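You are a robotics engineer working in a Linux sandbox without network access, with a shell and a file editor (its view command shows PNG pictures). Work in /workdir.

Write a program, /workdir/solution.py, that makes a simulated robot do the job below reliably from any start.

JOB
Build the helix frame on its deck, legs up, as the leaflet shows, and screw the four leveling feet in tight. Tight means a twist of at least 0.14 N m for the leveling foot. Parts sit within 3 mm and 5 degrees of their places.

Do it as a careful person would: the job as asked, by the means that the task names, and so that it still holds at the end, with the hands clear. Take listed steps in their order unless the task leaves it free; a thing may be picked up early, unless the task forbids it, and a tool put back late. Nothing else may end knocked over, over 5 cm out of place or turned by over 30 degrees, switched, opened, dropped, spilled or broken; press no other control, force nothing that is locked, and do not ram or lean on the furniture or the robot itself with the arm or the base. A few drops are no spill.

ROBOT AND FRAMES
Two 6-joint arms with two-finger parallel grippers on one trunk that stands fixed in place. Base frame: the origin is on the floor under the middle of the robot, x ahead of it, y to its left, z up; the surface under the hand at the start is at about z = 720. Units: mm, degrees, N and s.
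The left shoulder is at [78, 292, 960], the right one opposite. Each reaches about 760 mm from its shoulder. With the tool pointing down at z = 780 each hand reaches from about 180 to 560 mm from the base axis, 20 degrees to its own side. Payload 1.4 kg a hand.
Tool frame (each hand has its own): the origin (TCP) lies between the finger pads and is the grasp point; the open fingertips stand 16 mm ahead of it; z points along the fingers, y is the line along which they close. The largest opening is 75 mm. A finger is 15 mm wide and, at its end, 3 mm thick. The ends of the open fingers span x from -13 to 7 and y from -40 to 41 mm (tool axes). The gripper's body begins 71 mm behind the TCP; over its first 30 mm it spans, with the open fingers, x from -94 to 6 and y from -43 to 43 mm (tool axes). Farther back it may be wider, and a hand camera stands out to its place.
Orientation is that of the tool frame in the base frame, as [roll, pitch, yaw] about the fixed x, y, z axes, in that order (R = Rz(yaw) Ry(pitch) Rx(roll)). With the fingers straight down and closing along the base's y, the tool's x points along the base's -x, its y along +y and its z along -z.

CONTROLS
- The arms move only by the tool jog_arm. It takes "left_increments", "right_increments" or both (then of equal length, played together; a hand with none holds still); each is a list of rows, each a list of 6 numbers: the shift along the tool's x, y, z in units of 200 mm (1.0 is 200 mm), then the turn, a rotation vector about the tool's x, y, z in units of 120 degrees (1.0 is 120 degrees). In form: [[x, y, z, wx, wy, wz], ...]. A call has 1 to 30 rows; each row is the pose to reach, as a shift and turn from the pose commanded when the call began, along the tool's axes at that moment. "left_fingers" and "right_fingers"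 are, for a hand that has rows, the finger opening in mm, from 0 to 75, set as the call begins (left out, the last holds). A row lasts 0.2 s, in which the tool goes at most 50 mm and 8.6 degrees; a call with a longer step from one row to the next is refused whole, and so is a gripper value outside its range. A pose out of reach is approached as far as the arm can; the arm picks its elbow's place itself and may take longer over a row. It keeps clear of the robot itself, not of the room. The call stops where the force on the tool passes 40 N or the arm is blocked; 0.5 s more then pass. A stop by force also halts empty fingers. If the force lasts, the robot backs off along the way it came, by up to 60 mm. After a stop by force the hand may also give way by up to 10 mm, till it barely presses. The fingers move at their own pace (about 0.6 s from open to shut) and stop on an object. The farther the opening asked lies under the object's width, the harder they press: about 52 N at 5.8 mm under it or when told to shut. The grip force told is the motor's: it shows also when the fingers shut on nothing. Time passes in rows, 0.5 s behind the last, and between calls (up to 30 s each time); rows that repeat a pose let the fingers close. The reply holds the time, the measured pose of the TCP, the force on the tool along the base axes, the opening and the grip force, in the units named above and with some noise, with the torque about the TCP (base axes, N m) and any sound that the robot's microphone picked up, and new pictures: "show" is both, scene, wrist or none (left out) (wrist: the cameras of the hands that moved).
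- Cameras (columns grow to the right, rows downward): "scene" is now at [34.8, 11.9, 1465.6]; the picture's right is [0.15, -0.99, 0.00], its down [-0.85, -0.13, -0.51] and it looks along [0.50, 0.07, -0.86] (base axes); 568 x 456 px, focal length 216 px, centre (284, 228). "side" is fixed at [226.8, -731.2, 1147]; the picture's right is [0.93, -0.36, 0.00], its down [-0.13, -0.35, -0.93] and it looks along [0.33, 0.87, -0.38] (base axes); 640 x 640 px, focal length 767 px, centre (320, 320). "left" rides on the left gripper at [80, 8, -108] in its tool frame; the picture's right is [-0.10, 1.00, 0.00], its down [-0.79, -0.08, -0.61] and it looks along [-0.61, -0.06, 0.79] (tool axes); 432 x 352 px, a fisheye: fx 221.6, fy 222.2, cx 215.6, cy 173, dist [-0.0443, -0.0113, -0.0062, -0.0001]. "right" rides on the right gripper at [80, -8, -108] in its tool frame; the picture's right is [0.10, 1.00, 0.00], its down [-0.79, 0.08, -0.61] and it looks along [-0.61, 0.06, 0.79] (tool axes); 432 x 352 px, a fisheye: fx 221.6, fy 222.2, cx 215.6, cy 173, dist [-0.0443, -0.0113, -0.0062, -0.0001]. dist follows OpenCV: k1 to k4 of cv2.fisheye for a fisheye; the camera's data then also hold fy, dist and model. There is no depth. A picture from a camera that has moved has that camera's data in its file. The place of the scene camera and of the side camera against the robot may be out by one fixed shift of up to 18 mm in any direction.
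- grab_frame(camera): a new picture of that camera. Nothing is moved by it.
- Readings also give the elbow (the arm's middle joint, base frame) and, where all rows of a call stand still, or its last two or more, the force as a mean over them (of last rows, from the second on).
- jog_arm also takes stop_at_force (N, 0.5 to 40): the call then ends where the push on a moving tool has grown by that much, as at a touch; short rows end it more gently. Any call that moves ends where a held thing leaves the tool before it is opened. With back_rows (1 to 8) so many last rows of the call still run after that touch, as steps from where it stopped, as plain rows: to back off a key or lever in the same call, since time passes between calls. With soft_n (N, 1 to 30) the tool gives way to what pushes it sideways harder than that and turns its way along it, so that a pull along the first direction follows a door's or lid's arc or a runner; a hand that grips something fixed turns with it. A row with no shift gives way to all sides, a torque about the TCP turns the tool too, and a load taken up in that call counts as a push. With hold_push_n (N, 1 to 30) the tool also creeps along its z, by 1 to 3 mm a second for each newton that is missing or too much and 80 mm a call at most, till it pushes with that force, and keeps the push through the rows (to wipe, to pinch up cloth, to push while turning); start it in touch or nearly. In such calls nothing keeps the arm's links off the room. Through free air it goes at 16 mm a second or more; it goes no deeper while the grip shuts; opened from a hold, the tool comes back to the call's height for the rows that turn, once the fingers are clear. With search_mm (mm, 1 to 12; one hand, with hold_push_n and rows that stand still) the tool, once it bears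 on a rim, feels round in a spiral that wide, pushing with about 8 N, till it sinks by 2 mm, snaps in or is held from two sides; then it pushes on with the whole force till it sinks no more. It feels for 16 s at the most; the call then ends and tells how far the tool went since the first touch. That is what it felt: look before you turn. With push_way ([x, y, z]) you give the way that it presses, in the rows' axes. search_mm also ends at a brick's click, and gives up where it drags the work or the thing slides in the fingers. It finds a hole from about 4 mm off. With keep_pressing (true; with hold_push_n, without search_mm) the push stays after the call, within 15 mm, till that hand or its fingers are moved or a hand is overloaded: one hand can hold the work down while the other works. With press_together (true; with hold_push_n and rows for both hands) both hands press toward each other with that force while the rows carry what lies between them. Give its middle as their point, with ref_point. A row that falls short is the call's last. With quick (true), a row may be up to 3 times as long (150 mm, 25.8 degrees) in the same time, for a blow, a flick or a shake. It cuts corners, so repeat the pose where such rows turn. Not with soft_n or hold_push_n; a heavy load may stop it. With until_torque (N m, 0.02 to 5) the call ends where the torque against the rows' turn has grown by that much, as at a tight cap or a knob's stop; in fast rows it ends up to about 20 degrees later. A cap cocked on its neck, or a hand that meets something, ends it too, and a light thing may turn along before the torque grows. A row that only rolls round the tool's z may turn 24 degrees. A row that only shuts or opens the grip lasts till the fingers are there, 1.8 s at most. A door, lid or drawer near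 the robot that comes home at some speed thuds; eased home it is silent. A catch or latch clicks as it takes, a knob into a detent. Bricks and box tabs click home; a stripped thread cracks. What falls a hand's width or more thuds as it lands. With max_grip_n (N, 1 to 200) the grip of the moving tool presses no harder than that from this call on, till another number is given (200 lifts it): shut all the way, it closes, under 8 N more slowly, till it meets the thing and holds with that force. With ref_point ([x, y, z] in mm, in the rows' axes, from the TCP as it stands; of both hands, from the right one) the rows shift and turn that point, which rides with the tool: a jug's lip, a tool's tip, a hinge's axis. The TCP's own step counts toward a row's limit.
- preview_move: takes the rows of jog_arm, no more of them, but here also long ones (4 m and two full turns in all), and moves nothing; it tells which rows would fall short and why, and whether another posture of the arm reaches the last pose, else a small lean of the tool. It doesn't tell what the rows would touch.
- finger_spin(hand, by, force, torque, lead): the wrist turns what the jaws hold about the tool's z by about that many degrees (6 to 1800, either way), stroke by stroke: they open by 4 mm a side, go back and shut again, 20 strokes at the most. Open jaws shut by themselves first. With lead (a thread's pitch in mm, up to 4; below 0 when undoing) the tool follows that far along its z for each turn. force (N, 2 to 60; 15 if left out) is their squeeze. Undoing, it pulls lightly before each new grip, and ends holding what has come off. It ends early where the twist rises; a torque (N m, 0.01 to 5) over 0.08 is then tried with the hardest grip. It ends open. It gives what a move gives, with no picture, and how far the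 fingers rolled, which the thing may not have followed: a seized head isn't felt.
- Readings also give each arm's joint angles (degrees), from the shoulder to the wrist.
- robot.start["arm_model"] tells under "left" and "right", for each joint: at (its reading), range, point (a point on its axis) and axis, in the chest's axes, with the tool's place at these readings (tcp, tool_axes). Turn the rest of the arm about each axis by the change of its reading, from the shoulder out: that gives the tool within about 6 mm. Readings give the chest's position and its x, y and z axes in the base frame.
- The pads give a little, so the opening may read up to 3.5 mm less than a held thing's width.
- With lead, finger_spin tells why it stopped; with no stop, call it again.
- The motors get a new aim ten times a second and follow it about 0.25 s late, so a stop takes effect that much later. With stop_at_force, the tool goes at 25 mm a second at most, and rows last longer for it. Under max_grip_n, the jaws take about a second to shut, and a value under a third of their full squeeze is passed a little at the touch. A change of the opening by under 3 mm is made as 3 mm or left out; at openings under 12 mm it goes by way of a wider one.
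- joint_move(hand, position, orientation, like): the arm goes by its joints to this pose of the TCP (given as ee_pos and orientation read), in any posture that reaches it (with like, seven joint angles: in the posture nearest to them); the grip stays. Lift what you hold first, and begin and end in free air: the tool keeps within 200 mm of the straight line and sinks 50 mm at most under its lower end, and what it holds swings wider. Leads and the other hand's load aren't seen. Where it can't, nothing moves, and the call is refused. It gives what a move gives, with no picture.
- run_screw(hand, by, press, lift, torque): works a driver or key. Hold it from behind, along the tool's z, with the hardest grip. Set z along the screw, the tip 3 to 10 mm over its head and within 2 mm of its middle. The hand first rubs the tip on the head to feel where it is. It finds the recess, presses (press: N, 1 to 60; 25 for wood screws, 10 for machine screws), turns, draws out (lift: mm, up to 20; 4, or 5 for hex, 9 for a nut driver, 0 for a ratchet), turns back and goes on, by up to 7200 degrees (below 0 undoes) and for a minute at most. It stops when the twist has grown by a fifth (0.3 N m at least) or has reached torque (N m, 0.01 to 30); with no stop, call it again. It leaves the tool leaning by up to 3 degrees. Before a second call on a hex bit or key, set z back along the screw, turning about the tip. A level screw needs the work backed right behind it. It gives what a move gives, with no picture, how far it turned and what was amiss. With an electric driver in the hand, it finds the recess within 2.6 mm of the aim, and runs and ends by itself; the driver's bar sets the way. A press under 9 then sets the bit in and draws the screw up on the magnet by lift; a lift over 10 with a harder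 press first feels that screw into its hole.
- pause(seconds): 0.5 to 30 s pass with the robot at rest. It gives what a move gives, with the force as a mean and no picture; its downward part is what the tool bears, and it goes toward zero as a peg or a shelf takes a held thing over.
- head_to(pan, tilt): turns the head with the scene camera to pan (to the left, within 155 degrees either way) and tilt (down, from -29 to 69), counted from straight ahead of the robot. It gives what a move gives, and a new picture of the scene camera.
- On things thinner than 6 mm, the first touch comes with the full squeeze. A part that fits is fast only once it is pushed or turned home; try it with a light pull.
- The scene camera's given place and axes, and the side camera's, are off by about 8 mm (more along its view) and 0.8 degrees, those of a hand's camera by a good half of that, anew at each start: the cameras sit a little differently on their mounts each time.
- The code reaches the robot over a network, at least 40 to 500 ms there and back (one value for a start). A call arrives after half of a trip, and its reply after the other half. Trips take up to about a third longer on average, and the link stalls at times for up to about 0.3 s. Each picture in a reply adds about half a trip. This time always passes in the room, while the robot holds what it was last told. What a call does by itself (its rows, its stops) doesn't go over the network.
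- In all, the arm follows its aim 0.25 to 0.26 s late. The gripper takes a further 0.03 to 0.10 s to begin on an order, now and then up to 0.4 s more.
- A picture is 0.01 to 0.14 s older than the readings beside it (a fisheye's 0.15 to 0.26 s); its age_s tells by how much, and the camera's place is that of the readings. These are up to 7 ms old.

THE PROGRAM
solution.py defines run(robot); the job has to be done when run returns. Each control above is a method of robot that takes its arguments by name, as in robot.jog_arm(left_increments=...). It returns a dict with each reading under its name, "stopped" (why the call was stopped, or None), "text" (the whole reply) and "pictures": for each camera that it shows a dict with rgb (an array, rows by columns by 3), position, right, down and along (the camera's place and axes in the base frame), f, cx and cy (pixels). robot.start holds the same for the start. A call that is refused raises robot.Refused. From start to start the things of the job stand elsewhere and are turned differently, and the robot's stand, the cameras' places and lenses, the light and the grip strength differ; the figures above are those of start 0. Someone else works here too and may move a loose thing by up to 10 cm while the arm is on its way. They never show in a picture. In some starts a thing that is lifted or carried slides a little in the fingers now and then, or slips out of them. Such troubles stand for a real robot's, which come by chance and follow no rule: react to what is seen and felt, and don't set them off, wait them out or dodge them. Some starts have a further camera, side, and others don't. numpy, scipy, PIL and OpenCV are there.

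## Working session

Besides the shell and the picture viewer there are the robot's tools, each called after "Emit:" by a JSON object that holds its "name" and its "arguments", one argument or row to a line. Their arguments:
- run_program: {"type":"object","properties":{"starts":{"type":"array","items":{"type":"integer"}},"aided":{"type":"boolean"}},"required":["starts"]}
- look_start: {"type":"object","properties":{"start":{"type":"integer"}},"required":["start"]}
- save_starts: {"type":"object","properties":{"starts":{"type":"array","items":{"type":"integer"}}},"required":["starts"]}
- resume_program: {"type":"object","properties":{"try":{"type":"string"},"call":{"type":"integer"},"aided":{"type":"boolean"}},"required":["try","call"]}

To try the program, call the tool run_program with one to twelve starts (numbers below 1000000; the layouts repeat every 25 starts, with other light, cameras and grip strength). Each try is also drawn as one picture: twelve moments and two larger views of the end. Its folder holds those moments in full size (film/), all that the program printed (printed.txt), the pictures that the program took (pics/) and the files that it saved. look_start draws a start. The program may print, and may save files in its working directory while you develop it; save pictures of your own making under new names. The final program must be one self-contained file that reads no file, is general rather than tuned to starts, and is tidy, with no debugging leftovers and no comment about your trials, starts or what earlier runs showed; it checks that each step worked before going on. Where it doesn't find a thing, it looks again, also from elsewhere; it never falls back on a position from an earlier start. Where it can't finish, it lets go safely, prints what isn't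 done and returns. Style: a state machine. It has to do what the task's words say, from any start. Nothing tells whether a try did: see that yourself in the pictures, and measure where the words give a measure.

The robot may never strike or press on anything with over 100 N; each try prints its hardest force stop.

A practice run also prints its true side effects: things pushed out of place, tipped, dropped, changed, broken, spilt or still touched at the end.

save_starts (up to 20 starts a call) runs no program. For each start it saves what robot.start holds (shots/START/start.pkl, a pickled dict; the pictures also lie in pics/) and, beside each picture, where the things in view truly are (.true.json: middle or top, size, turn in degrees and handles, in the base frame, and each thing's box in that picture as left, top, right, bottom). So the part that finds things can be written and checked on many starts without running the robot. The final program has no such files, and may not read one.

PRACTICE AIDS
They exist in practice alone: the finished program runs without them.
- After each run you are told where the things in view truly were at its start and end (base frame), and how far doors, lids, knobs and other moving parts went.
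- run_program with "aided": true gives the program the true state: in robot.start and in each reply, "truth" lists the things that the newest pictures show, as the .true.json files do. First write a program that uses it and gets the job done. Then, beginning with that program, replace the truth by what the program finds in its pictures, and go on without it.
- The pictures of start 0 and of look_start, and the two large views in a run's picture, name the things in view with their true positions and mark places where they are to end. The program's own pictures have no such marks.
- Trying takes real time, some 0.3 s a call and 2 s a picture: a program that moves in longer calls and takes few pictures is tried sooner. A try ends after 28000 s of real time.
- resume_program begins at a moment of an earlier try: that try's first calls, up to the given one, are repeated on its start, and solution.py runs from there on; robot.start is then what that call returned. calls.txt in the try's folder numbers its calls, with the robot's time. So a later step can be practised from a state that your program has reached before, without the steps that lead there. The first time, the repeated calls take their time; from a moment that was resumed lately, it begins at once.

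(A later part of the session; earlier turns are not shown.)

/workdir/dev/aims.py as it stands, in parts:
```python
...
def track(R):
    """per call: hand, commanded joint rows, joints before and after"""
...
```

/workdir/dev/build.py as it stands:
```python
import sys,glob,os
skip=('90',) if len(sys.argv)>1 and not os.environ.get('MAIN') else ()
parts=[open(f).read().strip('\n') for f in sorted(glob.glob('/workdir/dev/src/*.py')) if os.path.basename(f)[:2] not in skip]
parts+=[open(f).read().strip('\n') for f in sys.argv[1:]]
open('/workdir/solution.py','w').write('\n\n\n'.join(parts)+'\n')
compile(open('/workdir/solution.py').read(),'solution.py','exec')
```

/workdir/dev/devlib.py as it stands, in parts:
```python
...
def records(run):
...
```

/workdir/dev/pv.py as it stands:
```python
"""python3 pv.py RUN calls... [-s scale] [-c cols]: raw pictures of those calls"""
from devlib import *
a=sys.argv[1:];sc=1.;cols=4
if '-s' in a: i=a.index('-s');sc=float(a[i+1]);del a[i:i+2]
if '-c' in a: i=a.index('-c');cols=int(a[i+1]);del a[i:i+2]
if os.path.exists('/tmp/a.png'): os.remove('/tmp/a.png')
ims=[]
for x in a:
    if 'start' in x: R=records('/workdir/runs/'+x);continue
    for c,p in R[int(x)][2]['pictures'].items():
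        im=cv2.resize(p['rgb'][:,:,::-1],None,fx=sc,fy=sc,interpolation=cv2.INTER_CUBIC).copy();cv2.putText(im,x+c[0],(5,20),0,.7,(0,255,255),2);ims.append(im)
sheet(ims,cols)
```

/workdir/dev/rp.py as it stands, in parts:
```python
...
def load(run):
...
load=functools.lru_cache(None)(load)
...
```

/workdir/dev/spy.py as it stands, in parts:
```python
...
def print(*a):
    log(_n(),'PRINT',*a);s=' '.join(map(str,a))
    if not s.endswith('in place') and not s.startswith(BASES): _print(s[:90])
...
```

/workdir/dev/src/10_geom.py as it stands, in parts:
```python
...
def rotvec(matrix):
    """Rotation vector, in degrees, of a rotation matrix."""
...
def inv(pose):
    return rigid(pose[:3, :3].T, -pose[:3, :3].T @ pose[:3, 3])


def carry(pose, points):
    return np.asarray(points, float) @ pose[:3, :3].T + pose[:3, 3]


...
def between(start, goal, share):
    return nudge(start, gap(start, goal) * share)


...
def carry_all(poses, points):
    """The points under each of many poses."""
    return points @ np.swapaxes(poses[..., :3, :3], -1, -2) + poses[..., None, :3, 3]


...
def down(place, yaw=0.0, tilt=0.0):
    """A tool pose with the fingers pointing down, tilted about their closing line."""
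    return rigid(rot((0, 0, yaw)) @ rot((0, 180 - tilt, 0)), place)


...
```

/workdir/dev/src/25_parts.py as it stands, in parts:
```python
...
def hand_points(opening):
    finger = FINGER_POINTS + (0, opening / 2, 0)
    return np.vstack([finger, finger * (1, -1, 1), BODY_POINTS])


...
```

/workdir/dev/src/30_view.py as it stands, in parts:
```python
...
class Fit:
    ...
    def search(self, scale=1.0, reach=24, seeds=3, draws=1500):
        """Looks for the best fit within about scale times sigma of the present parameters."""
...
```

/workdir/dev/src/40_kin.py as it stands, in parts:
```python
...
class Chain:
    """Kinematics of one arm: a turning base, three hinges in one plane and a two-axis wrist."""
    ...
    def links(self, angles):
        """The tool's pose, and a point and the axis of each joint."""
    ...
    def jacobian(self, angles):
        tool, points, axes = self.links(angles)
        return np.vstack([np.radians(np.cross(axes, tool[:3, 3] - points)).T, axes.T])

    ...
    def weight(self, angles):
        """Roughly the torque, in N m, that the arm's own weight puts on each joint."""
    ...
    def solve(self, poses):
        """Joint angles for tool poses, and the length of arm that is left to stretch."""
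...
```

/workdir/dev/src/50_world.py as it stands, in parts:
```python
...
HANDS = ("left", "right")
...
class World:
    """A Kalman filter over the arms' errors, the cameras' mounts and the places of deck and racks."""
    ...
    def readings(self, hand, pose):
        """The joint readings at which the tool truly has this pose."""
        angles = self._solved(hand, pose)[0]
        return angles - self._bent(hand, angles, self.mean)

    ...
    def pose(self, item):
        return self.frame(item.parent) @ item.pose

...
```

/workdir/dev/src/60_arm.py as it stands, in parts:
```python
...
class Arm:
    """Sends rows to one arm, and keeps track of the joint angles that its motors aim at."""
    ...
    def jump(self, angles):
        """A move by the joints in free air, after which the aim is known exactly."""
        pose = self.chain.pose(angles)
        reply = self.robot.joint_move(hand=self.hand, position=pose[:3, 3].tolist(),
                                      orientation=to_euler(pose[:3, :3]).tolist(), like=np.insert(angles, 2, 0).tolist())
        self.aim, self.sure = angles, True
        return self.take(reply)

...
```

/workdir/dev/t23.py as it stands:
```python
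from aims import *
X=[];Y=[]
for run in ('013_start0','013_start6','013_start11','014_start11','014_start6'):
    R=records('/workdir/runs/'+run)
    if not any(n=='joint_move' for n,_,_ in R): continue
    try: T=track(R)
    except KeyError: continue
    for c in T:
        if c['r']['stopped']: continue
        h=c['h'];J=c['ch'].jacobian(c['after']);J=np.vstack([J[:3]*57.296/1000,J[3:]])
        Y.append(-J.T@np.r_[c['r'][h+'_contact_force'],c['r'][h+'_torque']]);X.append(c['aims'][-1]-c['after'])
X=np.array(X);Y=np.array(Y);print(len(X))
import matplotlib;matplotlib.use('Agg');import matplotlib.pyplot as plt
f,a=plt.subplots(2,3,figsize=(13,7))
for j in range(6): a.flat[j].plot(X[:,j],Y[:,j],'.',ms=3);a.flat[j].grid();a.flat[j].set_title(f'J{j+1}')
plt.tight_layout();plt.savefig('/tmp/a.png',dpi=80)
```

```bash
cd /workdir/dev; sed -i '/matplotlib/,$d' t23.py; cat >> t23.py <<'E'
for j in range(6):
    e=np.array([-9,-4,-3,-2,-1.5,-1,-.5,-.2,.2,.5,1,1.5,2,3,4,9]);k=np.digitize(X[:,j],e)
    print('J',j+1,' '.join(f'{X[k==i,j].mean():.1f}:{Y[k==i,j].mean():.2f}~{Y[k==i,j].std():.2f}({(k==i).sum()})' for i in np.unique(k) if (k==i).sum()>1))
E
python3 t23.py
```

```text
933
J 1 -0.6:-0.04~0.11(25) -0.3:-0.08~0.21(98) 0.0:-0.01~0.23(676) 0.4:0.04~0.26(112) 0.6:0.11~0.24(22)
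J 2 -2.2:0.14~0.10(6) -1.7:0.32~0.13(7) -1.2:-0.00~0.34(53) -0.8:0.00~0.39(166) -0.3:-0.17~0.39(108) -0.0:-0.16~0.44(270) 0.3:-0.22~0.48(95) 0.7:-0.12~0.49(149) 1.2:0.03~0.61(57) 1.7:0.22~0.55(14) 2.7:0.16~0.36(5) 3.4:-0.79~0.51(2)
J 3 -3.4:0.57~0.63(4) -2.6:-0.61~0.28(3) -1.7:-0.56~0.63(14) -1.2:-0.77~0.42(65) -0.7:-0.53~0.53(209) -0.4:-0.25~0.63(183) -0.0:-0.09~0.64(211) 0.3:0.25~0.68(101) 0.7:0.42~0.68(93) 1.2:0.24~0.81(23) 1.8:-0.15~0.80(3) 2.5:-0.42~0.47(8) 3.5:0.03~0.56(12) 4.6:0.41~0.33(3)
J 4 -6.2:-0.07~0.33(24) -3.5:-0.67~0.33(2) -1.2:-0.46~0.42(12) -0.7:-0.08~0.53(105) -0.3:-0.01~0.63(147) 0.0:-0.08~0.51(253) 0.3:-0.15~0.47(150) 0.7:-0.27~0.49(184) 1.1:-0.28~0.48(44) 1.7:0.17~0.34(4) 2.3:0.24~0.91(6)
J 5 -1.7:-0.13~0.13(5) -1.2:-0.02~0.10(14) -0.7:0.00~0.10(65) -0.3:-0.01~0.10(129) -0.0:0.01~0.10(525) 0.3:0.02~0.10(138) 0.6:0.01~0.10(56)
J 6 -2.5:-0.32~0.01(2) -1.7:0.01~0.06(4) -1.2:-0.04~0.12(18) -0.7:-0.03~0.06(69) -0.3:-0.03~0.07(116) 0.0:-0.00~0.07(431) 0.3:0.01~0.06(252) 0.6:0.02~0.05(39)
```

```bash
cd /workdir/dev; python3 pv.py 013_start6 327 368 392 396 427 433 -s 1.3 -c 3 && echo ok; python3 - <<'E'
from devlib import *
s=pickle.load(open('/workdir/shots/0/start.pkl','rb'));c=Chain(s['arm_model']['right'],np.array(s['chest position']));print(c.limits,c.base,c.upper,c.fore,c.wrist,c.centre,c.shoulder)
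E
```

```text
ok
[[-148.  173.]
 [ -88.  118.]
 [   2.  175.]
 [ -88.   88.]
 [   2.  178.]
 [-118.  118.]] [  59.9 -300.   960. ] 263.9869198882434 252.22333357562286 74.06029458580815 [ -43.92   -0.04 -166.28] 19.997137295464874
```

View /tmp/a.png

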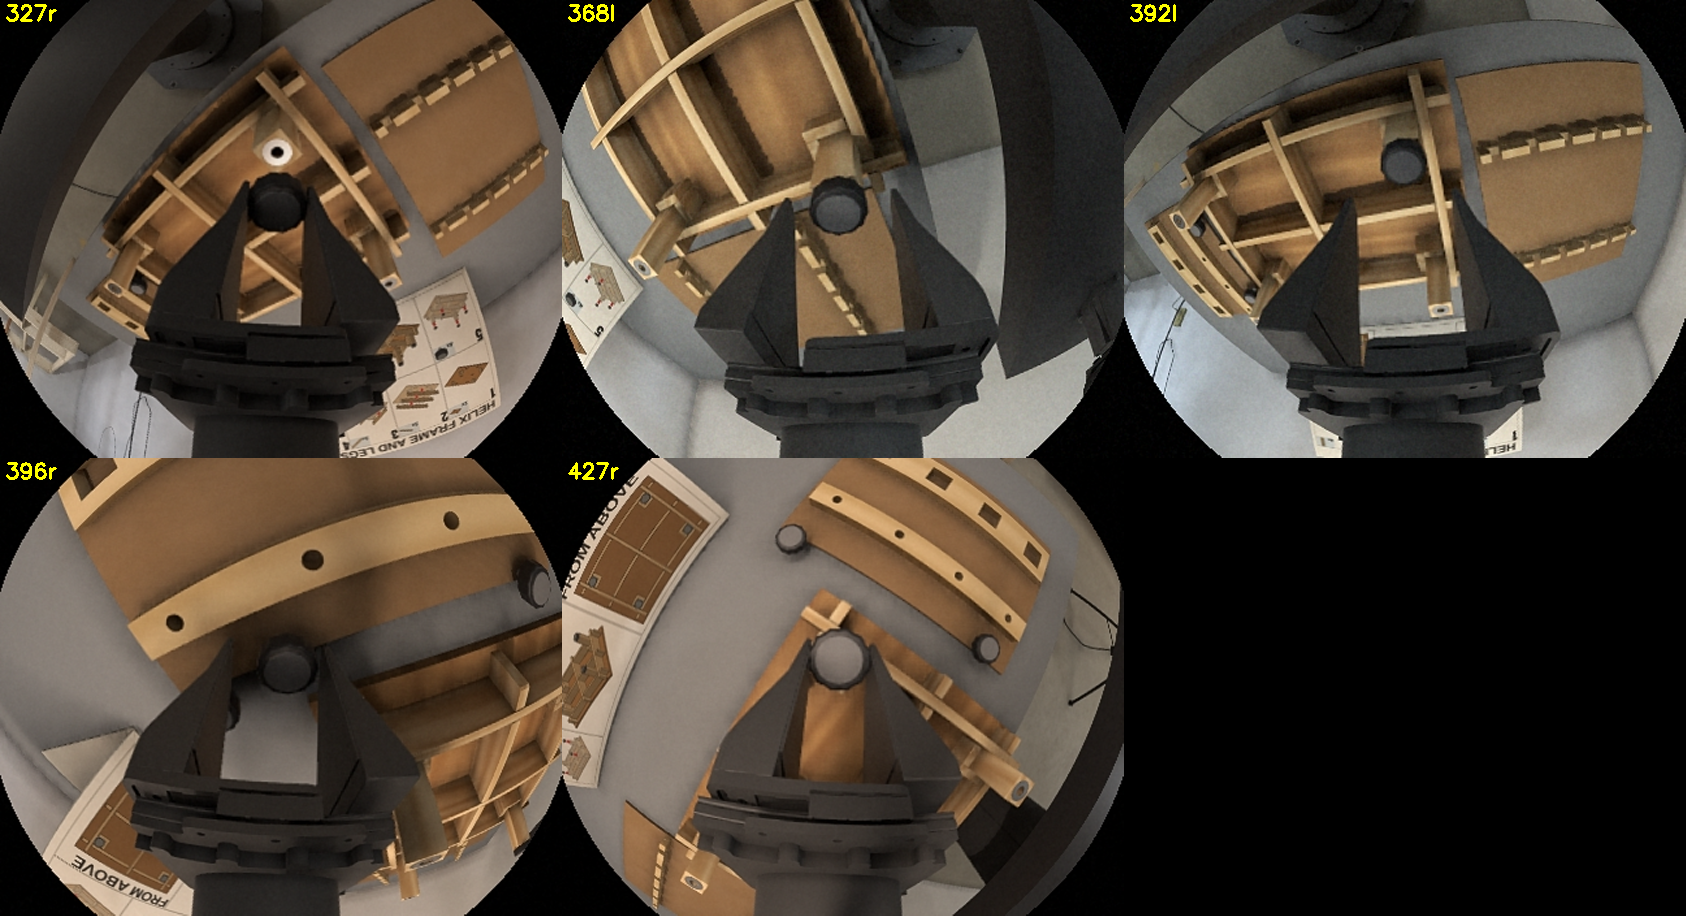

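```bash
cd /workdir/dev; cat > exp9.py <<'E'
import pickle
def run(robot):
    W=World(robot.start);out=[];rng=np.random.default_rng(0)
    arms={h:Arm(robot,W,h) for h in HANDS}
    for h,p in (("left",(270,310,980)),("right",(270,-390,980))): arms[h].jump(W.readings(h,down(p)))
    for h in HANDS:
      arm=arms[h];ch=W.chains[h];sg=1 if h=='left' else -1
      for k in range(45):
        d=np.array([np.cos(a:=rng.uniform(-.3,1.35)),-sg*np.sin(a)]);z=rng.uniform(745,900);yaw=np.degrees(np.arctan2(d[1],d[0]))+rng.uniform(-110,110);tilt=rng.choice([0,0,-20,20,-40,40])
        P=[down((*(ch.base[:2]+d*r),z),yaw,tilt) for r in np.linspace(380,140,25)]
        q,sp=ch.solve(np.array(P));back=inv(ch.pose(arm.aim))
        rows=[[*((back@p)[:3,3]/200).tolist(),*(rotvec((back@p)[:3,:3])/120).tolist()] for p in P]
        try: r=robot.preview_move(**{h+'_increments':rows});t=r['text']
        except robot.Refused as e: t='REF '+str(e)
        out.append((h,np.array(P),q,t))
    pickle.dump(out,open('prev.pkl','wb'))
E
python3 build.py exp9.py && echo built
```

```text
built
```

Emit:
{"name": "run_program", "arguments": {
  "starts": [11]
}}

```text
start 11: the program ran to its end; ended at 11 s after 92 calls; force stops 0; side effects: none; picture: runs/015_start11/film.png
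truly, at the start (base frame, mm): frame deck middle [472.0, -101.0, 740.0], turned -89.0 degrees; long joist middle [470.0, 198.0, 751.0], turned -1.0 degrees; cross joist middle [473.0, 324.0, 755.0], turned -1.0 degrees; long joist middle [470.0, 156.0, 751.0], turned -1.0 degrees; cross joist middle [472.0, 282.0, 755.0], turned -1.0 degrees; long joist middle [469.0, 114.0, 751.0], turned -1.0 degrees; cross joist middle [471.0, 240.0, 755.0], turned -1.0 degrees; frame leg middle [298.0, -476.0, 776.0], turned -80.0 degrees; frame leg middle [367.0, -465.0, 776.0], turned -80.0 degrees; frame leg middle [436.0, -453.0, 776.0], turned -80.0 degrees; frame leg middle [505.0, -441.0, 776.0], turned -80.0 degrees; leveling foot middle [341.0, -397.0, 739.0], turned -88.0 degrees; leveling foot middle [402.0, -328.0, 739.0], turned 158.0 degrees; leveling foot middle [330.0, -314.0, 733.0], turned 178.0 degrees; leveling foot middle [476.0, -399.0, 739.0], turned 79.0 degrees; leg rack middle [393.0, -409.0, 731.0], turned -80.0 degrees
truly, at the end (base frame, mm): frame deck middle [472.0, -101.0, 740.0], turned -89.0 degrees; long joist middle [470.0, 198.0, 751.0], turned -1.0 degrees; cross joist middle [473.0, 324.0, 755.0], turned -1.0 degrees; long joist middle [470.0, 156.0, 751.0], turned -1.0 degrees; cross joist middle [472.0, 282.0, 755.0], turned -1.0 degrees; long joist middle [469.0, 114.0, 751.0], turned -1.0 degrees; cross joist middle [471.0, 240.0, 755.0], turned -1.0 degrees; frame leg middle [298.0, -476.0, 776.0], turned -80.0 degrees; frame leg middle [367.0, -465.0, 776.0], turned -80.0 degrees; frame leg middle [436.0, -453.0, 776.0], turned -80.0 degrees; frame leg middle [505.0, -441.0, 776.0], turned -80.0 degrees; leveling foot middle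 [341.0, -397.0, 739.0], turned -88.0 degrees; leveling foot middle [402.0, -328.0, 739.0], turned 158.0 degrees; leveling foot middle [330.0, -314.0, 733.0], turned 178.0 degrees; leveling foot middle [476.0, -399.0, 739.0], turned 79.0 degrees; leg rack middle [393.0, -409.0, 731.0], turned -80.0 degrees
```

```bash
cd /workdir/dev; python3 - <<'E'
from devlib import *
import re
O=pickle.load(open('/workdir/runs/015_start11/prev.pkl','rb'))
print(O[0][3][:900]);print(O[50][3][:900])
print(collections.Counter(re.sub(r'[-\d.]+','#',l)[:140] for o in O for l in o[3].split('\n')).most_common(12))
E
```

```text
left hand would fall short: row 10, 11, 12, 13, 14, 15, 16, 17, 18, 19, 20, 21, 22, 23, 24, 25 (row 10: the arm would meet the robot's body; short by 7.0 mm and 0.0 degrees; no clear posture reaches the last pose from here)
right hand would fall short: row 13, 14, 15, 16, 17, 18, 19, 20, 21, 22, 23, 24, 25 (row 13: the arm would meet the robot's body; short by 8.0 mm and 0.0 degrees; no clear posture reaches the last pose from here)
[('every row is in reach', 9), ('left hand would fall short: row #, #, #, #, #, #, #, #, #, #, #, #, #, #, #, #, #, #, #, #, #, #, #, #, # (row #: the arm would meet the rob', 5), ("left hand would fall short: row #, # (row #: the arm would meet the robot's body; short by # mm and # degrees; no clear posture reaches the ", 4), ("right hand would fall short: row #, #, #, # (row #: the arm would meet the robot's body; short by # mm and # degrees; no clear posture reach", 4), ("left hand would fall short: row #, #, # (row #: the arm would meet the robot's body; short by # mm and # degrees; no clear posture reaches t", 3), ("left hand would fall short: row #, #, #, #, # (row #: the arm would meet the robot's body; short by # mm and # degrees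; no clear posture rea", 3), ("left hand would fall short: row #, #, #, #, #, #, # (row #: the arm would meet the robot's body; short by # mm and # degrees; no clear postu", 3), ("right hand would fall short: row #, # (row #: the arm would meet the robot's body; short by # mm and # degrees; no clear posture reaches the", 3), ('right hand would fall short: row #, #, #, #, #, #, #, #, #, #, #, #, #, #, #, #, #, #, #, #, #, #, #, #, # (row #: the arm would meet the ro', 3), ("left hand would fall short: row #, #, #, #, #, #, #, #, #, #, #, #, #, #, #, # (row #: the arm would meet the robot's body; short by # mm an", 2), ("left hand would fall short: row # (row #: the arm would meet the robot's body; short by # mm and # degrees; no clear posture reaches the las", 2), ("left hand would fall short: row #, #, #, # (row #: the arm would meet the robot's body; short by # mm and # degrees; no clear posture reache", 2)]
```

```bash
cd /workdir/dev; cat > t24.py <<'E'
from devlib import *
import re
O=pickle.load(open('/workdir/runs/015_start11/prev.pkl','rb'));R=pickle.load(open('/workdir/shots/11/start.pkl','rb'))
ch={h:Chain(R['arm_model'][h],np.array(R['chest position'])) for h in HANDS}
rows=[]
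for h,P,q,t in O:
    m=re.search(r'\(row (\d+): ([^;]*); short by ([\d.]+)',t)
    k=int(m[1])-1 if m else 24
    T=P[k];pts=ch[h].links(q[k])[1]
    cam=carry(T,(90,0,-115));body=carry(T,(-44,0,-100))
    rows.append((m[2][-12:] if m else 'ok',h[0],k,float(m[3]) if m else 0,T[:3,3],cam,body,pts[3],pts[4],q[k]))
for r in sorted(rows,key=lambda r:(r[0],r[5][0]-r[8][0])): print(r[0],r[1],r[2],int(r[3]),*[np.rint(a).astype(int) for a in r[4:]])
E
python3 t24.py | tr -s ' ' | sed 's/\[ /[/g'
```

```text
he shoulder) l 0 10 [439 329 857] [394 321 996] [513 342 936] [561 349 1068] [573 350 985] [-6 61 47 92 88 4]
he shoulder) l 0 74 [316 19 846] [321 19 992] [413 9 894] [488 -20 1005] [479 -13 922] [37 85 14 117 71 24]
he shoulder) r 0 82 [439 -273 801] [444 -274 947] [534 -297 849] [596 -307 958] [580 -307 875] [-1 90 14 115 82 10]
he shoulder) r 0 57 [439 -325 849] [443 -322 995] [510 -258 897] [583 -223 1009] [574 -224 926] [8 76 30 108 112 -28]
he shoulder) l 0 33 [341 44 889] [315 82 1028] [384 -18 968] [414 -54 1100] [423 -63 1017] [45 60 42 98 94 -10]
he shoulder) r 0 81 [361 -69 775] [365 -65 921] [433 -2 823] [476 37 933] [463 26 851] [39 93 14 113 93 -3]
he shoulder) l 0 124 [342 46 894] [344 41 1040] [374 -47 942] [402 -103 1047] [393 -92 964] [50 80 14 124 103 -16]
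he shoulder) l 0 53 [403 137 868] [404 132 1014] [412 40 917] [445 -28 1031] [442 -25 947] [40 64 50 97 117 -37]
he shoulder) l 20 8 [239 287 842] [254 429 872] [242 317 946] [269 366 1068] [283 371 985] [-18 0 142 56 54 -119]
he shoulder) r 17 11 [269 -319 756] [293 -178 787] [274 -289 861] [304 -241 982] [318 -238 900] [14 24 140 34 126 119]
he shoulder) l 18 10 [259 322 858] [284 181 888] [264 292 963] [295 245 1084] [308 241 1001] [13 2 135 61 126 120]
he shoulder) r 0 5 [410 -152 897] [496 -266 927] [428 -176 1002] [478 -205 1123] [491 -202 1040] [13 37 77 85 54 -121]
he shoulder) l 0 72 [241 -34 867] [239 -38 1013] [194 -120 915] [182 -195 1029] [181 -190 945] [76 66 47 99 116 -35]
ok r 24 0 [198 -325 819] [157 -305 958] [266 -358 898] [310 -375 1030] [322 -379 947] [-17 15 136 49 87 9]
ok r 24 0 [144 -188 877] [63 -148 992] [183 -207 977] [183 -207 1117] [215 -184 1043] [37 -23 147 56 90 63]
ok l 24 0 [199 313 849] [128 258 964] [234 340 949] [234 340 1089] [273 349 1015] [-13 -13 147 46 90 25]
ok r 24 0 [182 -232 898] [114 -173 1013] [216 -261 998] [216 -261 1139] [254 -251 1065] [14 -23 142 61 90 55]
ok r 24 0 [143 -187 878] [0 -182 909] [113 -186 983] [70 -188 1108] [73 -145 1036] [85 -35 154 58 130 86]
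ok r 24 0 [184 -235 886] [174 -378 917] [182 -266 991] [179 -308 1116] [218 -311 1042] [-4 -33 152 61 50 -90]
ok l 24 0 [192 254 900] [185 131 977] [193 261 1009] [200 235 1144] [227 222 1066] [25 -25 141 71 109 113]
ok l 24 0 [133 180 888] [164 265 1003] [118 139 988] [118 139 1129] [131 102 1055] [70 -20 142 58 90 -40]
ok l 24 0 [190 249 886] [238 326 1001] [167 212 986] [167 212 1126] [198 187 1052] [39 -28 147 61 90 -82]
robot's body l 24 9 [194 258 757] [107 233 872] [236 271 857] [236 271 998] [275 264 924] [9 9 157 14 90 26]
robot's body r 23 12 [184 -216 762] [97 -237 877] [227 -206 862] [227 -206 1003] [261 -187 929] [29 10 154 17 90 16]
robot's body l 8 9 [249 68 747] [160 58 862] [293 72 847] [293 72 988] [322 44 914] [44 33 121 26 90 50]
robot's body r 9 6 [185 -38 854] [142 -53 993] [256 -14 933] [290 11 1066] [300 24 984] [53 33 98 66 79 33]
robot's body l 14 11 [178 91 809] [90 72 924] [221 100 909] [221 100 1050] [246 69 976] [51 11 135 34 90 63]
robot's body l 22 12 [186 201 831] [108 156 946] [224 223 931] [224 223 1071] [260 206 997] [25 -9 149 40 90 55]
robot's body l 0 59 [163 -66 747] [73 -75 862] [206 -61 847] [206 -61 988] [221 -98 914] [68 43 102 35 90 74]
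robot's body l 16 4 [196 127 772] [117 85 887] [235 148 872] [235 148 1013] [265 122 939] [41 14 144 22 90 69]
robot's body r 24 11 [191 -252 886] [116 -302 1001] [228 -227 986] [228 -227 1126] [264 -212 1052] [23 -16 140 56 90 -10]
robot's body r 0 119 [145 70 799] [55 63 914] [189 74 899] [189 74 1040] [202 111 966] [71 37 98 45 90 66]
robot's body l 23 10 [190 225 827] [194 228 973] [272 279 875] [351 302 987] [340 302 903] [0 28 130 57 70 26]
robot's body r 10 4 [192 -53 804] [110 -89 919] [233 -36 904] [233 -36 1045] [255 -3 971] [57 22 121 37 90 33]
robot's body r 21 4 [228 -326 897] [105 -341 974] [235 -325 1006] [189 -323 1138] [249 -335 1082] [-10 -31 146 46 84 -16]
robot's body r 15 10 [191 -111 833] [116 -60 948] [227 -135 933] [227 -135 1074] [255 -108 1000] [45 3 138 40 90 79]
robot's body l 24 5 [131 179 886] [58 232 1001] [166 153 986] [166 153 1127] [189 121 1053] [54 -17 140 56 90 18]
robot's body l 15 4 [202 119 829] [137 57 944] [234 150 929] [234 150 1070] [264 124 996] [41 2 139 39 90 85]
robot's body r 1 4 [219 34 754] [148 -22 869] [253 61 854] [253 61 995] [272 96 921] [62 45 95 39 90 24]
robot's body r 17 11 [173 -123 869] [55 -162 946] [180 -121 978] [149 -145 1112] [177 -95 1051] [60 -16 143 37 103 40]
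robot's body l 0 62 [186 -59 755] [62 -68 833] [193 -58 864] [169 -54 1000] [182 -97 930] [73 38 108 30 109 77]
robot's body l 21 13 [198 201 790] [172 238 929] [241 139 869] [272 103 1001] [282 95 918] [43 25 130 44 94 -11]
robot's body r 2 13 [206 29 824] [100 -36 901] [212 33 933] [184 2 1067] [207 56 1007] [68 21 116 26 102 34]
robot's body r 23 13 [198 -242 836] [153 -164 951] [220 -280 936] [220 -280 1076] [259 -275 1002] [7 -15 152 43 90 67]
robot's body r 19 6 [245 -257 774] [167 -353 851] [250 -252 883] [216 -273 1017] [273 -263 956] [10 -1 160 6 77 -39]
robot's body l 21 8 [201 206 814] [204 210 960] [249 291 862] [302 333 979] [304 333 895] [-8 24 142 41 59 46]
robot's body l 12 5 [315 349 798] [173 360 829] [285 351 903] [199 342 1012] [272 364 978] [-17 -3 163 -19 77 -17]
robot's body r 16 11 [280 -295 835] [149 -353 865] [252 -307 939] [171 -318 1051] [245 -330 1013] [-9 -25 165 5 70 -26]
robot's body l 9 12 [311 155 811] [168 164 841] [280 157 916] [205 185 1028] [263 139 989] [38 1 153 -9 111 28]
robot's body l 6 11 [313 104 791] [170 104 822] [283 104 896] [215 131 1011] [263 79 966] [47 14 144 -8 118 40]
robot's body l 18 11 [215 174 797] [174 254 912] [235 135 897] [235 135 1038] [264 108 964] [43 10 140 30 90 -20]
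robot's body l 23 10 [199 244 859] [69 185 889] [171 231 964] [122 226 1087] [157 184 1023] [50 -38 160 45 128 70]
robot's body r 18 12 [257 -336 822] [153 -434 853] [234 -357 927] [189 -378 1050] [236 -406 987] [-31 -13 158 22 52 -70]
robot's body l 23 13 [207 268 820] [181 182 935] [219 311 920] [219 311 1061] [258 313 987] [-4 -13 155 38 90 70]
robot's body l 20 9 [232 248 834] [152 367 864] [215 274 938] [163 307 1057] [228 312 1005] [-4 -30 165 22 56 -53]
robot's body r 4 12 [204 8 843] [165 -73 958] [223 48 943] [223 48 1084] [240 83 1010] [65 31 98 52 90 1]
robot's body l 20 12 [207 197 837] [100 102 867] [184 176 942] [158 139 1066] [173 115 987] [59 -6 148 46 129 103]
robot's body r 23 8 [208 -323 806] [210 -318 952] [236 -229 855] [282 -169 968] [278 -171 885] [31 28 139 45 116 -35]
robot's body l 0 139 [169 -64 768] [46 -137 798] [143 -80 873] [109 -125 994] [110 -138 911] [83 49 89 61 126 120]
robot's body l 20 4 [236 336 797] [176 466 827] [223 364 902] [215 409 1026] [237 425 947] [-35 3 153 33 51 -104]
robot's body r 12 9 [213 -90 813] [200 -133 952] [234 -17 892] [253 26 1024] [260 37 941] [59 36 104 59 95 -13]
robot's body l 2 12 [201 -31 872] [172 54 987] [215 -73 972] [215 -73 1113] [230 -109 1039] [67 32 87 60 90 -4]
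robot's body r 0 49 [147 70 866] [121 -16 981] [159 112 966] [159 112 1106] [169 151 1032] [76 37 81 62 90 3]
robot's body r 17 5 [225 -171 751] [214 -294 829] [226 -164 860] [210 -196 995] [256 -164 932] [35 11 156 0 75 -48]
robot's body l 23 12 [203 344 878] [204 339 1024] [211 246 926] [242 186 1043] [244 185 959] [32 4 145 57 121 -46]
robot's body r 24 13 [194 -340 865] [191 -464 942] [194 -333 974] [203 -359 1109] [230 -371 1031] [-23 -22 148 62 71 -112]
robot's body l 18 6 [222 183 785] [229 325 815] [223 213 890] [213 259 1014] [263 246 948] [15 0 160 10 51 -74]
robot's body l 22 7 [218 276 854] [218 281 1000] [220 374 902] [248 436 1019] [249 437 935] [-36 12 143 51 59 45]
robot's body r 21 6 [212 -225 824] [212 -315 939] [212 -181 924] [212 -181 1064] [243 -156 990] [38 -5 148 37 90 -52]
robot's body r 22 12 [216 -265 773] [232 -407 804] [219 -295 878] [243 -342 1000] [261 -346 919] [-13 10 155 31 53 -114]
robot's body r 21 4 [226 -265 787] [226 -260 933] [223 -167 835] [247 -96 950] [245 -99 866] [47 34 134 42 117 -37]
robot's body r 14 11 [225 -126 794] [230 -216 909] [223 -82 894] [223 -82 1035] [247 -50 961] [53 16 133 31 90 -40]
robot's body l 17 6 [108 95 892] [97 238 922] [105 126 997] [88 213 1105] [111 139 1073] [72 -42 157 25 81 -10]
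robot's body r 21 9 [230 -301 805] [229 -306 951] [219 -399 853] [238 -463 971] [240 -465 887] [-43 25 143 38 59 47]
robot's body l 22 12 [217 269 811] [269 381 888] [214 263 920] [232 282 1055] [262 279 977] [6 -8 153 42 71 -110]
robot's body r 15 8 [242 -160 776] [266 -247 891] [231 -117 876] [231 -117 1016] [258 -89 942] [47 16 139 25 90 -58]
robot's body r 20 11 [198 -185 847] [292 -293 877] [218 -208 951] [268 -233 1073] [282 -229 990] [18 -1 141 58 54 -119]
robot's body r 10 10 [206 -61 820] [293 -175 850] [225 -85 924] [246 -124 1049] [279 -92 979] [43 11 135 29 50 -82]
robot's body r 18 4 [195 -153 873] [296 -254 903] [217 -174 978] [263 -196 1100] [281 -187 1019] [27 -3 136 61 52 -113]
robot's body l 18 9 [247 228 776] [279 312 891] [231 187 876] [231 187 1016] [264 165 942] [33 8 150 22 90 -78]
robot's body r 22 11 [198 -219 862] [245 -296 977] [175 -181 962] [175 -181 1102] [202 -153 1028] [46 -18 147 51 90 -76]
robot's body r 0 116 [216 47 758] [233 4 897] [188 117 837] [185 158 971] [190 174 889] [75 61 70 65 102 -35]
robot's body r 6 6 [216 -20 827] [295 -116 905] [211 -15 937] [221 -40 1072] [246 1 1003] [58 17 121 36 71 -70]
robot's body r 14 5 [280 -205 821] [277 -201 967] [219 -128 869] [203 -78 991] [214 -62 910] [57 24 137 35 127 -66]
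robot's body r 12 8 [191 -76 849] [308 -117 926] [185 -73 958] [210 -75 1094] [228 -48 1016] [56 7 127 51 71 -105]
robot's body l 9 7 [272 102 787] [345 155 902] [236 76 887] [236 76 1027] [261 45 953] [52 20 130 30 90 -92]
robot's body r 19 7 [184 -156 872] [265 -193 987] [144 -138 972] [144 -138 1113] [162 -102 1039] [63 -15 143 52 90 -93]
robot's body l 14 10 [208 111 840] [290 148 955] [167 93 940] [167 93 1081] [186 58 1007] [63 1 137 42 90 -93]
robot's body l 0 162 [210 -49 780] [205 -52 926] [125 -99 828] [91 -147 948] [91 -158 865] [86 58 82 60 125 -57]
robot's body l 0 140 [178 -61 802] [262 -28 917] [137 -77 902] [137 -77 1042] [145 -116 968] [78 35 101 44 90 -80]
```

```bash
cd /workdir/dev; cat > t24.py <<'E'
from devlib import *
import re
from scipy.optimize import least_squares
O=pickle.load(open('/workdir/runs/015_start11/prev.pkl','rb'));R=pickle.load(open('/workdir/shots/11/start.pkl','rb'))
B=[];OK=[]
for h,P,q,t in O:
    m=re.search(r'\(row (\d+): ([^;]*); short by ([\d.]+)',t)
    if m and 'body' in m[2] and int(m[1])>1: k=int(m[1])-1;B.append(between(P[k],P[k-1],min(float(m[3])/10,1)))
    if not m: OK.append(P[24])
B=np.array(B);OK=np.array(OK)
def clear(T,x,each=False):
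    pts=carry_all(T,np.array([(x[0],0,x[1]),(x[2],0,x[3]),(-44,0,-166),(x[11],0,x[12])]));r=np.array([x[4],x[5],x[6],x[13]])
    plate=np.hypot(np.maximum(pts[...,0]-110,0),np.maximum(np.maximum(pts[...,2]-x[7],x[8]-pts[...,2]),0))
    col=np.hypot(pts[...,0],pts[...,1])-x[9]
    sh=np.hypot(np.hypot(pts[...,0]-60,abs(pts[...,1])-300),np.maximum(pts[...,2]-1000,0))-x[10]
    a=np.stack([plate,col,sh],-1)-r[:,None]
    return a.reshape(len(T),-1) if each else a.min((1,2))
best=None;rng=np.random.default_rng(0)
for k in range(60):
    x0=np.array([0,-10,-40,-80,70,100,60,860,700,80,50,40,-80,50.])+rng.normal(size=14)*20
    r=least_squares(lambda x:np.r_[clear(B,x),np.minimum(clear(OK,x),0),(x-x0)*.02],x0,loss='soft_l1',f_scale=3)
    if best is None or r.cost<best.cost: best=r
print(best.cost,best.x.round());print(np.sort(clear(B,best.x)).round());print(clear(OK,best.x).round());print(np.bincount(clear(B,best.x,True).argmin(1),minlength=12).reshape(4,3))
E
python3 t24.py
```

```text
626.9865507176429 [ -21.  -25.  -61.  -51.  116.  124.  130.  806.  684.   10.   -7.  101. -110.   65.]
[-26. -19. -15. -13. -10. -10.  -9.  -6.  -6.  -4.  -4.  -4.  -4.  -4.  -3.  -3.  -2.  -2.  -2.  -2.  -1.  -1.  -1.  -0.  -0.   0.   0.   0.   0.   0.   0.   0.   1.
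   1.   1.   1.   1.   1.   2.   2.   2.   2.   3.   3.   3.   3.   3.   3.   4.   4.   5.   5.   6.   7.   7.   8.   8.  14.  17.  21.]
[10. 18. -7. 11. -6.  4. 31. -6.  1.]
[[30  0  0]
 [14  1  0]
 [ 0  0  1]
 [12  0  2]]
```

```bash
cd /workdir/dev; cat >> t24.py <<'E'
H=hand_points(75)
def clear2(T,x,H=H):
    pts=carry_all(T,H)
    plate=np.hypot(np.maximum(pts[...,0]-x[0],0),np.maximum(np.maximum(pts[...,2]-x[1],x[2]-pts[...,2]),0))
    return plate.min(1)-x[3]
for x0 in ([115,820,800,45],[115,820,700,45]):
    r=least_squares(lambda x:np.r_[clear2(B,x),np.minimum(clear2(OK,x),0),(x-x0)*.1],x0,loss='soft_l1',f_scale=3);print(r.x.round(),np.sort(clear2(B,r.x)).round(),clear2(OK,r.x).round())
c=clear2(B,r.x)
for i in np.argsort(-c)[:6]: print(c[i].round(),B[i][:3,3].round(),carry(B[i],(90,0,-115)).round(),carry(B[i],(-44,0,-166)).round())
E
python3 t24.py | tail -12
```

```text
 [ 0  0  1]
 [12  0  2]]
[218. 898. 800.   0.] [-0. -0. -0. -0. -0. -0. -0. -0. -0. -0. -0. -0. -0. -0. -0. -0. -0. -0. -0. -0. -0. -0. -0. -0. -0. -0. -0. -0. -0. -0. -0. -0. -0. -0. -0. -0. -0. -0. -0. -0. -0. -0.
 -0. -0. -0. -0. -0. -0. -0. -0. -0. -0. -0. -0. -0. -0. -0. -0. -0.  0.] [-0. -0. -0. -0. -0. -0. -0. -0. -0.]
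[226. 879. 700.   0.] [-0. -0. -0. -0. -0. -0. -0. -0. -0. -0. -0. -0. -0. -0. -0. -0. -0. -0. -0. -0. -0. -0. -0. -0. -0. -0. -0. -0. -0. -0. -0. -0. -0. -0. -0. -0. -0. -0. -0. -0. -0. -0.
 -0. -0. -0. -0. -0. -0. -0. -0. -0. -0. -0. -0. -0. -0. -0. -0. -0.  0.] [-0.  3. -0. -0. -0. -0.  3. -0. -0.]
0.0 [ 232. -327.  897.] [ 109. -342.  974.] [ 217. -328. 1068.]
-0.0 [277.  97. 787.] [350. 150. 902.] [241.  71. 953.]
-0.0 [205. 116. 829.] [140.  54. 944.] [236. 147. 995.]
-0.0 [133. 175. 886.] [  60.  228. 1001.] [ 169.  149. 1052.]
-0.0 [198. 124. 772.] [119.  82. 887.] [237. 145. 938.]
-0.0 [227. 267. 811.] [279. 380. 888.] [233. 281. 982.]
```

```bash
cd /workdir/dev; sed -i '/^for x0 in (\[115/,$d' t24.py; cat >> t24.py <<'E'
res=[]
for xf in (100,115,130):
  for zt in range(790,880,10):
    for zb in (700,760,zt-10):
        c=clear2(B,[xf,zt,zb,0]);res.append((np.percentile(c,90)-np.percentile(c,10),xf,zt,zb,np.percentile(c,[0,10,50,90,100]).round(),clear2(OK,[xf,zt,zb,0]).round()))
for r in sorted(res,key=lambda r:r[0])[:5]: print(r)
r=sorted(res,key=lambda r:r[0])[0];c=clear2(B,[*r[1:4],0])
for i in np.argsort(-c)[:8]: print(c[i].round(),B[i][:3,3].round(),carry(B[i],(90,0,-115)).round(),carry(B[i],(-44,0,-166)).round())
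E
python3 t24.py | tail -13
```

```text
(np.float64(20.931745830362544), 130, 840, 700, array([  3.,  17.,  35.,  38., 104.]), array([38., 48., 32., 37., 27., 33., 47., 21., 39.]))
(np.float64(20.931745830362544), 130, 840, 760, array([  3.,  17.,  35.,  38., 104.]), array([38., 48., 32., 37., 27., 33., 47., 21., 39.]))
(np.float64(21.252167886979926), 130, 840, 830, array([  3.,  17.,  35.,  38., 104.]), array([38., 48., 32., 37., 27., 33., 47., 21., 44.]))
(np.float64(21.444069949898978), 130, 850, 700, array([  0.,  14.,  32.,  36., 100.]), array([37., 39., 22., 30., 20., 24., 38., 11., 39.]))
(np.float64(21.444069949898978), 130, 850, 760, array([  0.,  14.,  32.,  36., 100.]), array([37., 39., 22., 30., 20., 24., 38., 11., 39.]))
104.0 [ 232. -327.  897.] [ 109. -342.  974.] [ 217. -328. 1068.]
52.0 [ 201. -248.  886.] [ 126. -298. 1001.] [ 237. -224. 1052.]
38.0 [205. -40. 872.] [176.  45. 987.] [ 219.  -82. 1038.]
38.0 [218. -82. 813.] [ 205. -126.  952.] [246.  12. 954.]
38.0 [218. -15. 827.] [ 298. -110.  905.] [228. -27. 999.]
38.0 [210.  38. 824.] [104. -27. 901.] [197.  30. 995.]
38.0 [ 198. -150.  873.] [ 298. -251.  903.] [ 249. -201. 1028.]
38.0 [ 218. -222.  824.] [ 218. -312.  939.] [ 218. -178.  990.]
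```

```bash
cd /workdir/dev; cat > t25.py <<'E'
from aims import *
rows=[]
for run in ('013_start0','013_start6','013_start11'):
    R=records('/workdir/runs/'+run)
    for c in track(R):
        A=c['aims']
        if len(A)>=14 and c['k'].get('show') and abs(abs(A[-2]-A[-1])[1]-.72)<.05:
            lag=A[-1]-c['after'];J=c['ch'].jacobian(c['after']);rows.append((c['after'][2],run[-2:],c['n'],c['h'][0],c['after'],lag,c['ch'].weight(c['after'])))
rows.sort(key=lambda r:r[0])
for r in rows[:34]: print(r[1],r[2],r[3],r[4].round(),r[5].round(2),r[6][1:4].round(1))
for a,b in ((0,55),(55,70),(70,90),(90,110),(110,130),(130,170)):
    L=np.array([r[5] for r in rows if a<=r[0]<b]);print(a,b,len(L),L.mean(0),L.std(0))
E
python3 t25.py
```

```text
t0 131 r [ 45.  61.  47.  38.  58. -37.] [-0.09 -0.29  0.32 -0.16 -0.24  0.02] [12.9  5.7  0.9]
11 58 l [ 40.  63.  48.  54.  72. -45.] [-0.15 -0.86  1.24 -0.85 -0.09  0.12] [12.6  5.2  0.5]
t0 132 r [ 45.  61.  48.  38.  58. -38.] [ 0.   -0.31 -0.11 -0.66  0.02  0.27] [12.9  5.7  0.8]
11 48 l [ 40.  63.  50.  54.  71. -45.] [-0.03 -0.2   0.2  -0.56 -0.11 -0.13] [12.6  5.2  0.4]
11 47 l [ 40.  62.  50.  54.  71. -45.] [ 0.08  0.26  0.2  -0.63 -0.2  -0.03] [12.5  5.2  0.5]
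t6 26 l [ 39.  62.  50.  64.  92. -52.] [ 0.06 -0.09 -0.16  0.11  0.07  0.1 ] [12.3  4.9  0.2]
11 37 l [ 40.  63.  51.  53.  71. -45.] [-0.11 -0.68 -0.83  0.45 -0.2  -0.05] [12.6  5.2  0.4]
11 26 l [ 40.  62.  51.  52.  71. -45.] [ 0.09 -0.06 -0.56  0.1  -0.15 -0.08] [12.5  5.2  0.5]
t6 69 l [ 60.  59.  53.  59. 100.  59.] [ 0.    0.01 -0.38 -0.09 -0.01 -0.19] [12.2  5.1  0.3]
11 60 l [ 40.  64.  53.  49.  72. -44.] [-0.02 -0.11 -0.3  -0.21 -0.2  -0.16] [12.6  5.1  0.4]
t6 28 l [ 40.  64.  54.  59.  93. -51.] [-0.02 -0.36 -0.25  0.23 -0.14 -0.13] [12.3  4.9  0.2]
11 50 l [ 40.  64.  54.  48.  72. -44.] [ 0.03 -0.48  0.18 -0.52 -0.09 -0.2 ] [12.5  5.1  0.4]
t0 69 l [ 32.  61.  55.  68.  90. -54.] [ 0.09 -0.12 -0.45  0.46  0.04  0.04] [12.   4.7  0. ]
11 73 l [ 54.  63.  55.  61.  86. -32.] [-0.09 -0.28 -0.24  0.21 -0.11 -0.34] [12.2  4.8  0.1]
11 39 l [ 40.  63.  55.  48.  71. -45.] [-0.02  0.01 -0.48  0.07 -0.13 -0.  ] [12.5  5.1  0.5]
11 29 l [ 40.  63.  55.  48.  71. -45.] [ 0.09 -0.18 -0.33 -0.19 -0.06  0.01] [12.5  5.1  0.4]
t0 63 l [ -6.  64.  57.  63.  91. -10.] [ 0.02  0.04  0.22 -0.34  0.02  0.16] [12.1  4.6 -0. ]
t0 71 l [ 32.  62.  58.  63.  90. -54.] [ 0.03 -0.29 -0.2   0.17  0.13 -0.  ] [12.   4.6 -0. ]
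t6 117 r [ 56.  54.  60.  37. 128.  45.] [-0.05 -0.21 -0.29 -0.04  0.08 -0.01] [12.2  5.5  0.8]
t0 109 l [-16.  62.  60.  61.  91. -20.] [-0.05 -0.09  0.01 -0.17 -0.04  0.06] [11.9  4.6  0. ]
t0 36 l [-1. 62. 61. 61. 91. -5.] [ 0.07 -0.05 -0.04  0.09  0.08  0.05] [11.9  4.6 -0. ]
t0 21 l [ 4. 61. 62. 61. 91. -0.] [-0.01 -0.24  0.29 -0.47 -0.12  0.14] [11.8  4.5 -0. ]
t6 328 r [ 60.  47.  62.  70.  91. 103.] [-0.09  0.19 -0.49  0.12 -0.21  0.04] [11.   4.9  0.1]
t0 79 l [-22.  59.  66.  50.  87. -25.] [-0.06 -0.18  0.15 -0.11 -0.11  0.08] [11.8  4.7  0.2]
t0 84 l [53. 53. 66. 58. 99. 56.] [-0.12 -0.01 -0.21 -0.13  0.01  0.15] [11.4  4.8  0.2]
t6 140 r [ 64.  45.  68.  53.  85. -27.] [-0.04 -0.15 -0.08  0.06  0.02  0.05] [11.1  5.2  0.5]
t6 132 r [ 64.  45.  68.  53.  85. -27.] [-0.01 -0.13 -0.13 -0.03 -0.09  0.1 ] [11.1  5.2  0.4]
t6 149 r [ 64.  45.  68.  53.  85. -27.] [-0.14 -0.18 -0.11 -0.11 -0.11  0.07] [11.1  5.2  0.4]
t6 85 l [40. 50. 71. 55. 92. 40.] [ 0.01 -0.02 -0.45  0.46 -0.13 -0.04] [11.2  4.8  0.2]
t6 411 r [ 17.  58.  71.  52.  92. -44.] [ 0.42 -1.03  1.15 -0.64 -0.15 -0.03] [11.4  4.4  0.1]
t6 295 r [ 32.  43.  71.  65.  91. -59.] [-0.02  0.13 -0.46  0.22  0.04 -0.01] [10.5  4.8  0.1]
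t6 396 r [ 17.  58.  72.  51.  93. -44.] [ 0.39 -0.91  0.99 -0.3  -0.53 -0.24] [11.4  4.4  0.1]
t6 401 r [ 16.  57.  72.  51.  91. -45.] [ 0.43 -0.72  1.02 -0.17 -0.28  0.03] [11.4  4.5  0.1]
t6 427 r [ 43.  50.  72.  69. 122. -72.] [ 0.49 -1.04  0.85 -0.2  -0.27 -0.13] [10.7  4.4 -0.2]
0 55 16 [-0.01 -0.23 -0.12 -0.14 -0.1  -0.05] [0.07 0.27 0.46 0.39 0.09 0.14]
55 70 12 [-0.04 -0.11 -0.07 -0.08 -0.03  0.07] [0.06 0.13 0.21 0.18 0.1  0.05]
70 90 29 [ 0.1  -0.37  0.14 -0.15 -0.16  0.01] [0.19 0.38 0.5  0.27 0.17 0.11]
90 110 13 [ 0.02 -0.15 -0.16  0.04 -0.03  0.06] [0.13 0.2  0.31 0.18 0.09 0.09]
110 130 9 [ 0.06 -0.25 -0.09  0.05 -0.06  0.05] [0.23 0.29 0.28 0.17 0.12 0.14]
130 170 17 [ 0.03 -0.09 -0.18  0.09  0.06  0.07] [0.12 0.21 0.18 0.43 0.21 0.2 ]
```

```bash
cd /workdir/dev; python3 aims.py 013_start6 332 400 | grep " r " | cut -c1-150
```

```text
332 r 5 shk q [ 59.  48.  66.  65.  91. 103.] lag [ 0.09  0.14 -0.37  0.24 -0.08  0.06] mv [-0.1 -0.1  0.  -0.1 -0.   0. ]
333 r 3     q [ 59.  48.  66.  65.  91. 103.] lag [-0.    0.17 -0.38  0.19 -0.05  0.07] mv [ 0.1 -0.   0.   0.  -0.  -0. ]
334 r 8 shk q [ 59.  46.  60.  73.  91. 103.] lag [-0.01 -0.05 -1.54  1.04  0.1   0.1 ] mv [-0.  -1.2 -6.   7.7 -0.2 -0. ]
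335 r 18 shk q [-19.   1. 102.  76.  92. -20.] lag [-0.3  -0.73  0.45  0.64 -0.46 -0.58] mv [ -78.   -44.9   42.1    3.5    1.1 -122.8]
395 r 12 shk q [ 16.  51.  73.  55.  91. -44.] lag [ 0.6  -0.12  0.65 -0.93  0.14 -0.23] mv [ 35.   49.8 -29.8 -20.8  -0.4 -24.5]
396 r 22 shk q [ 17.  58.  72.  51.  93. -44.] lag [ 0.39 -0.91  0.99 -0.3  -0.53 -0.24] mv [ 0.7  6.8 -1.1 -4.2  1.4  0.4]
397 r 14 shk q [ 17.  58.  72.  51.  93. -44.] lag [ 0.34 -0.92  0.96 -0.34 -0.49 -0.02] mv [ 0.1  0.1 -0.2  0.2  0.  -0.2]
398 r 3     q [ 17.  58.  72.  51.  93. -44.] lag [ 0.44 -0.96  0.97 -0.36 -0.44  0.03] mv [-0.1  0.  -0.   0.  -0.  -0. ]
399 r 8 shk q [ 17.  55.  68.  58.  93. -45.] lag [ 0.33 -1.39  0.89  0.23 -0.4   0.28] mv [-0.3 -2.7 -3.5  6.4  0.3 -0.2]
400 r 3     q [ 17.  55.  69.  58.  93. -44.] lag [ 0.53 -2.22  1.49 -0.26 -0.57  0.06] mv [ 0.2 -0.2  0.7 -0.  -0.1  0.1]
```

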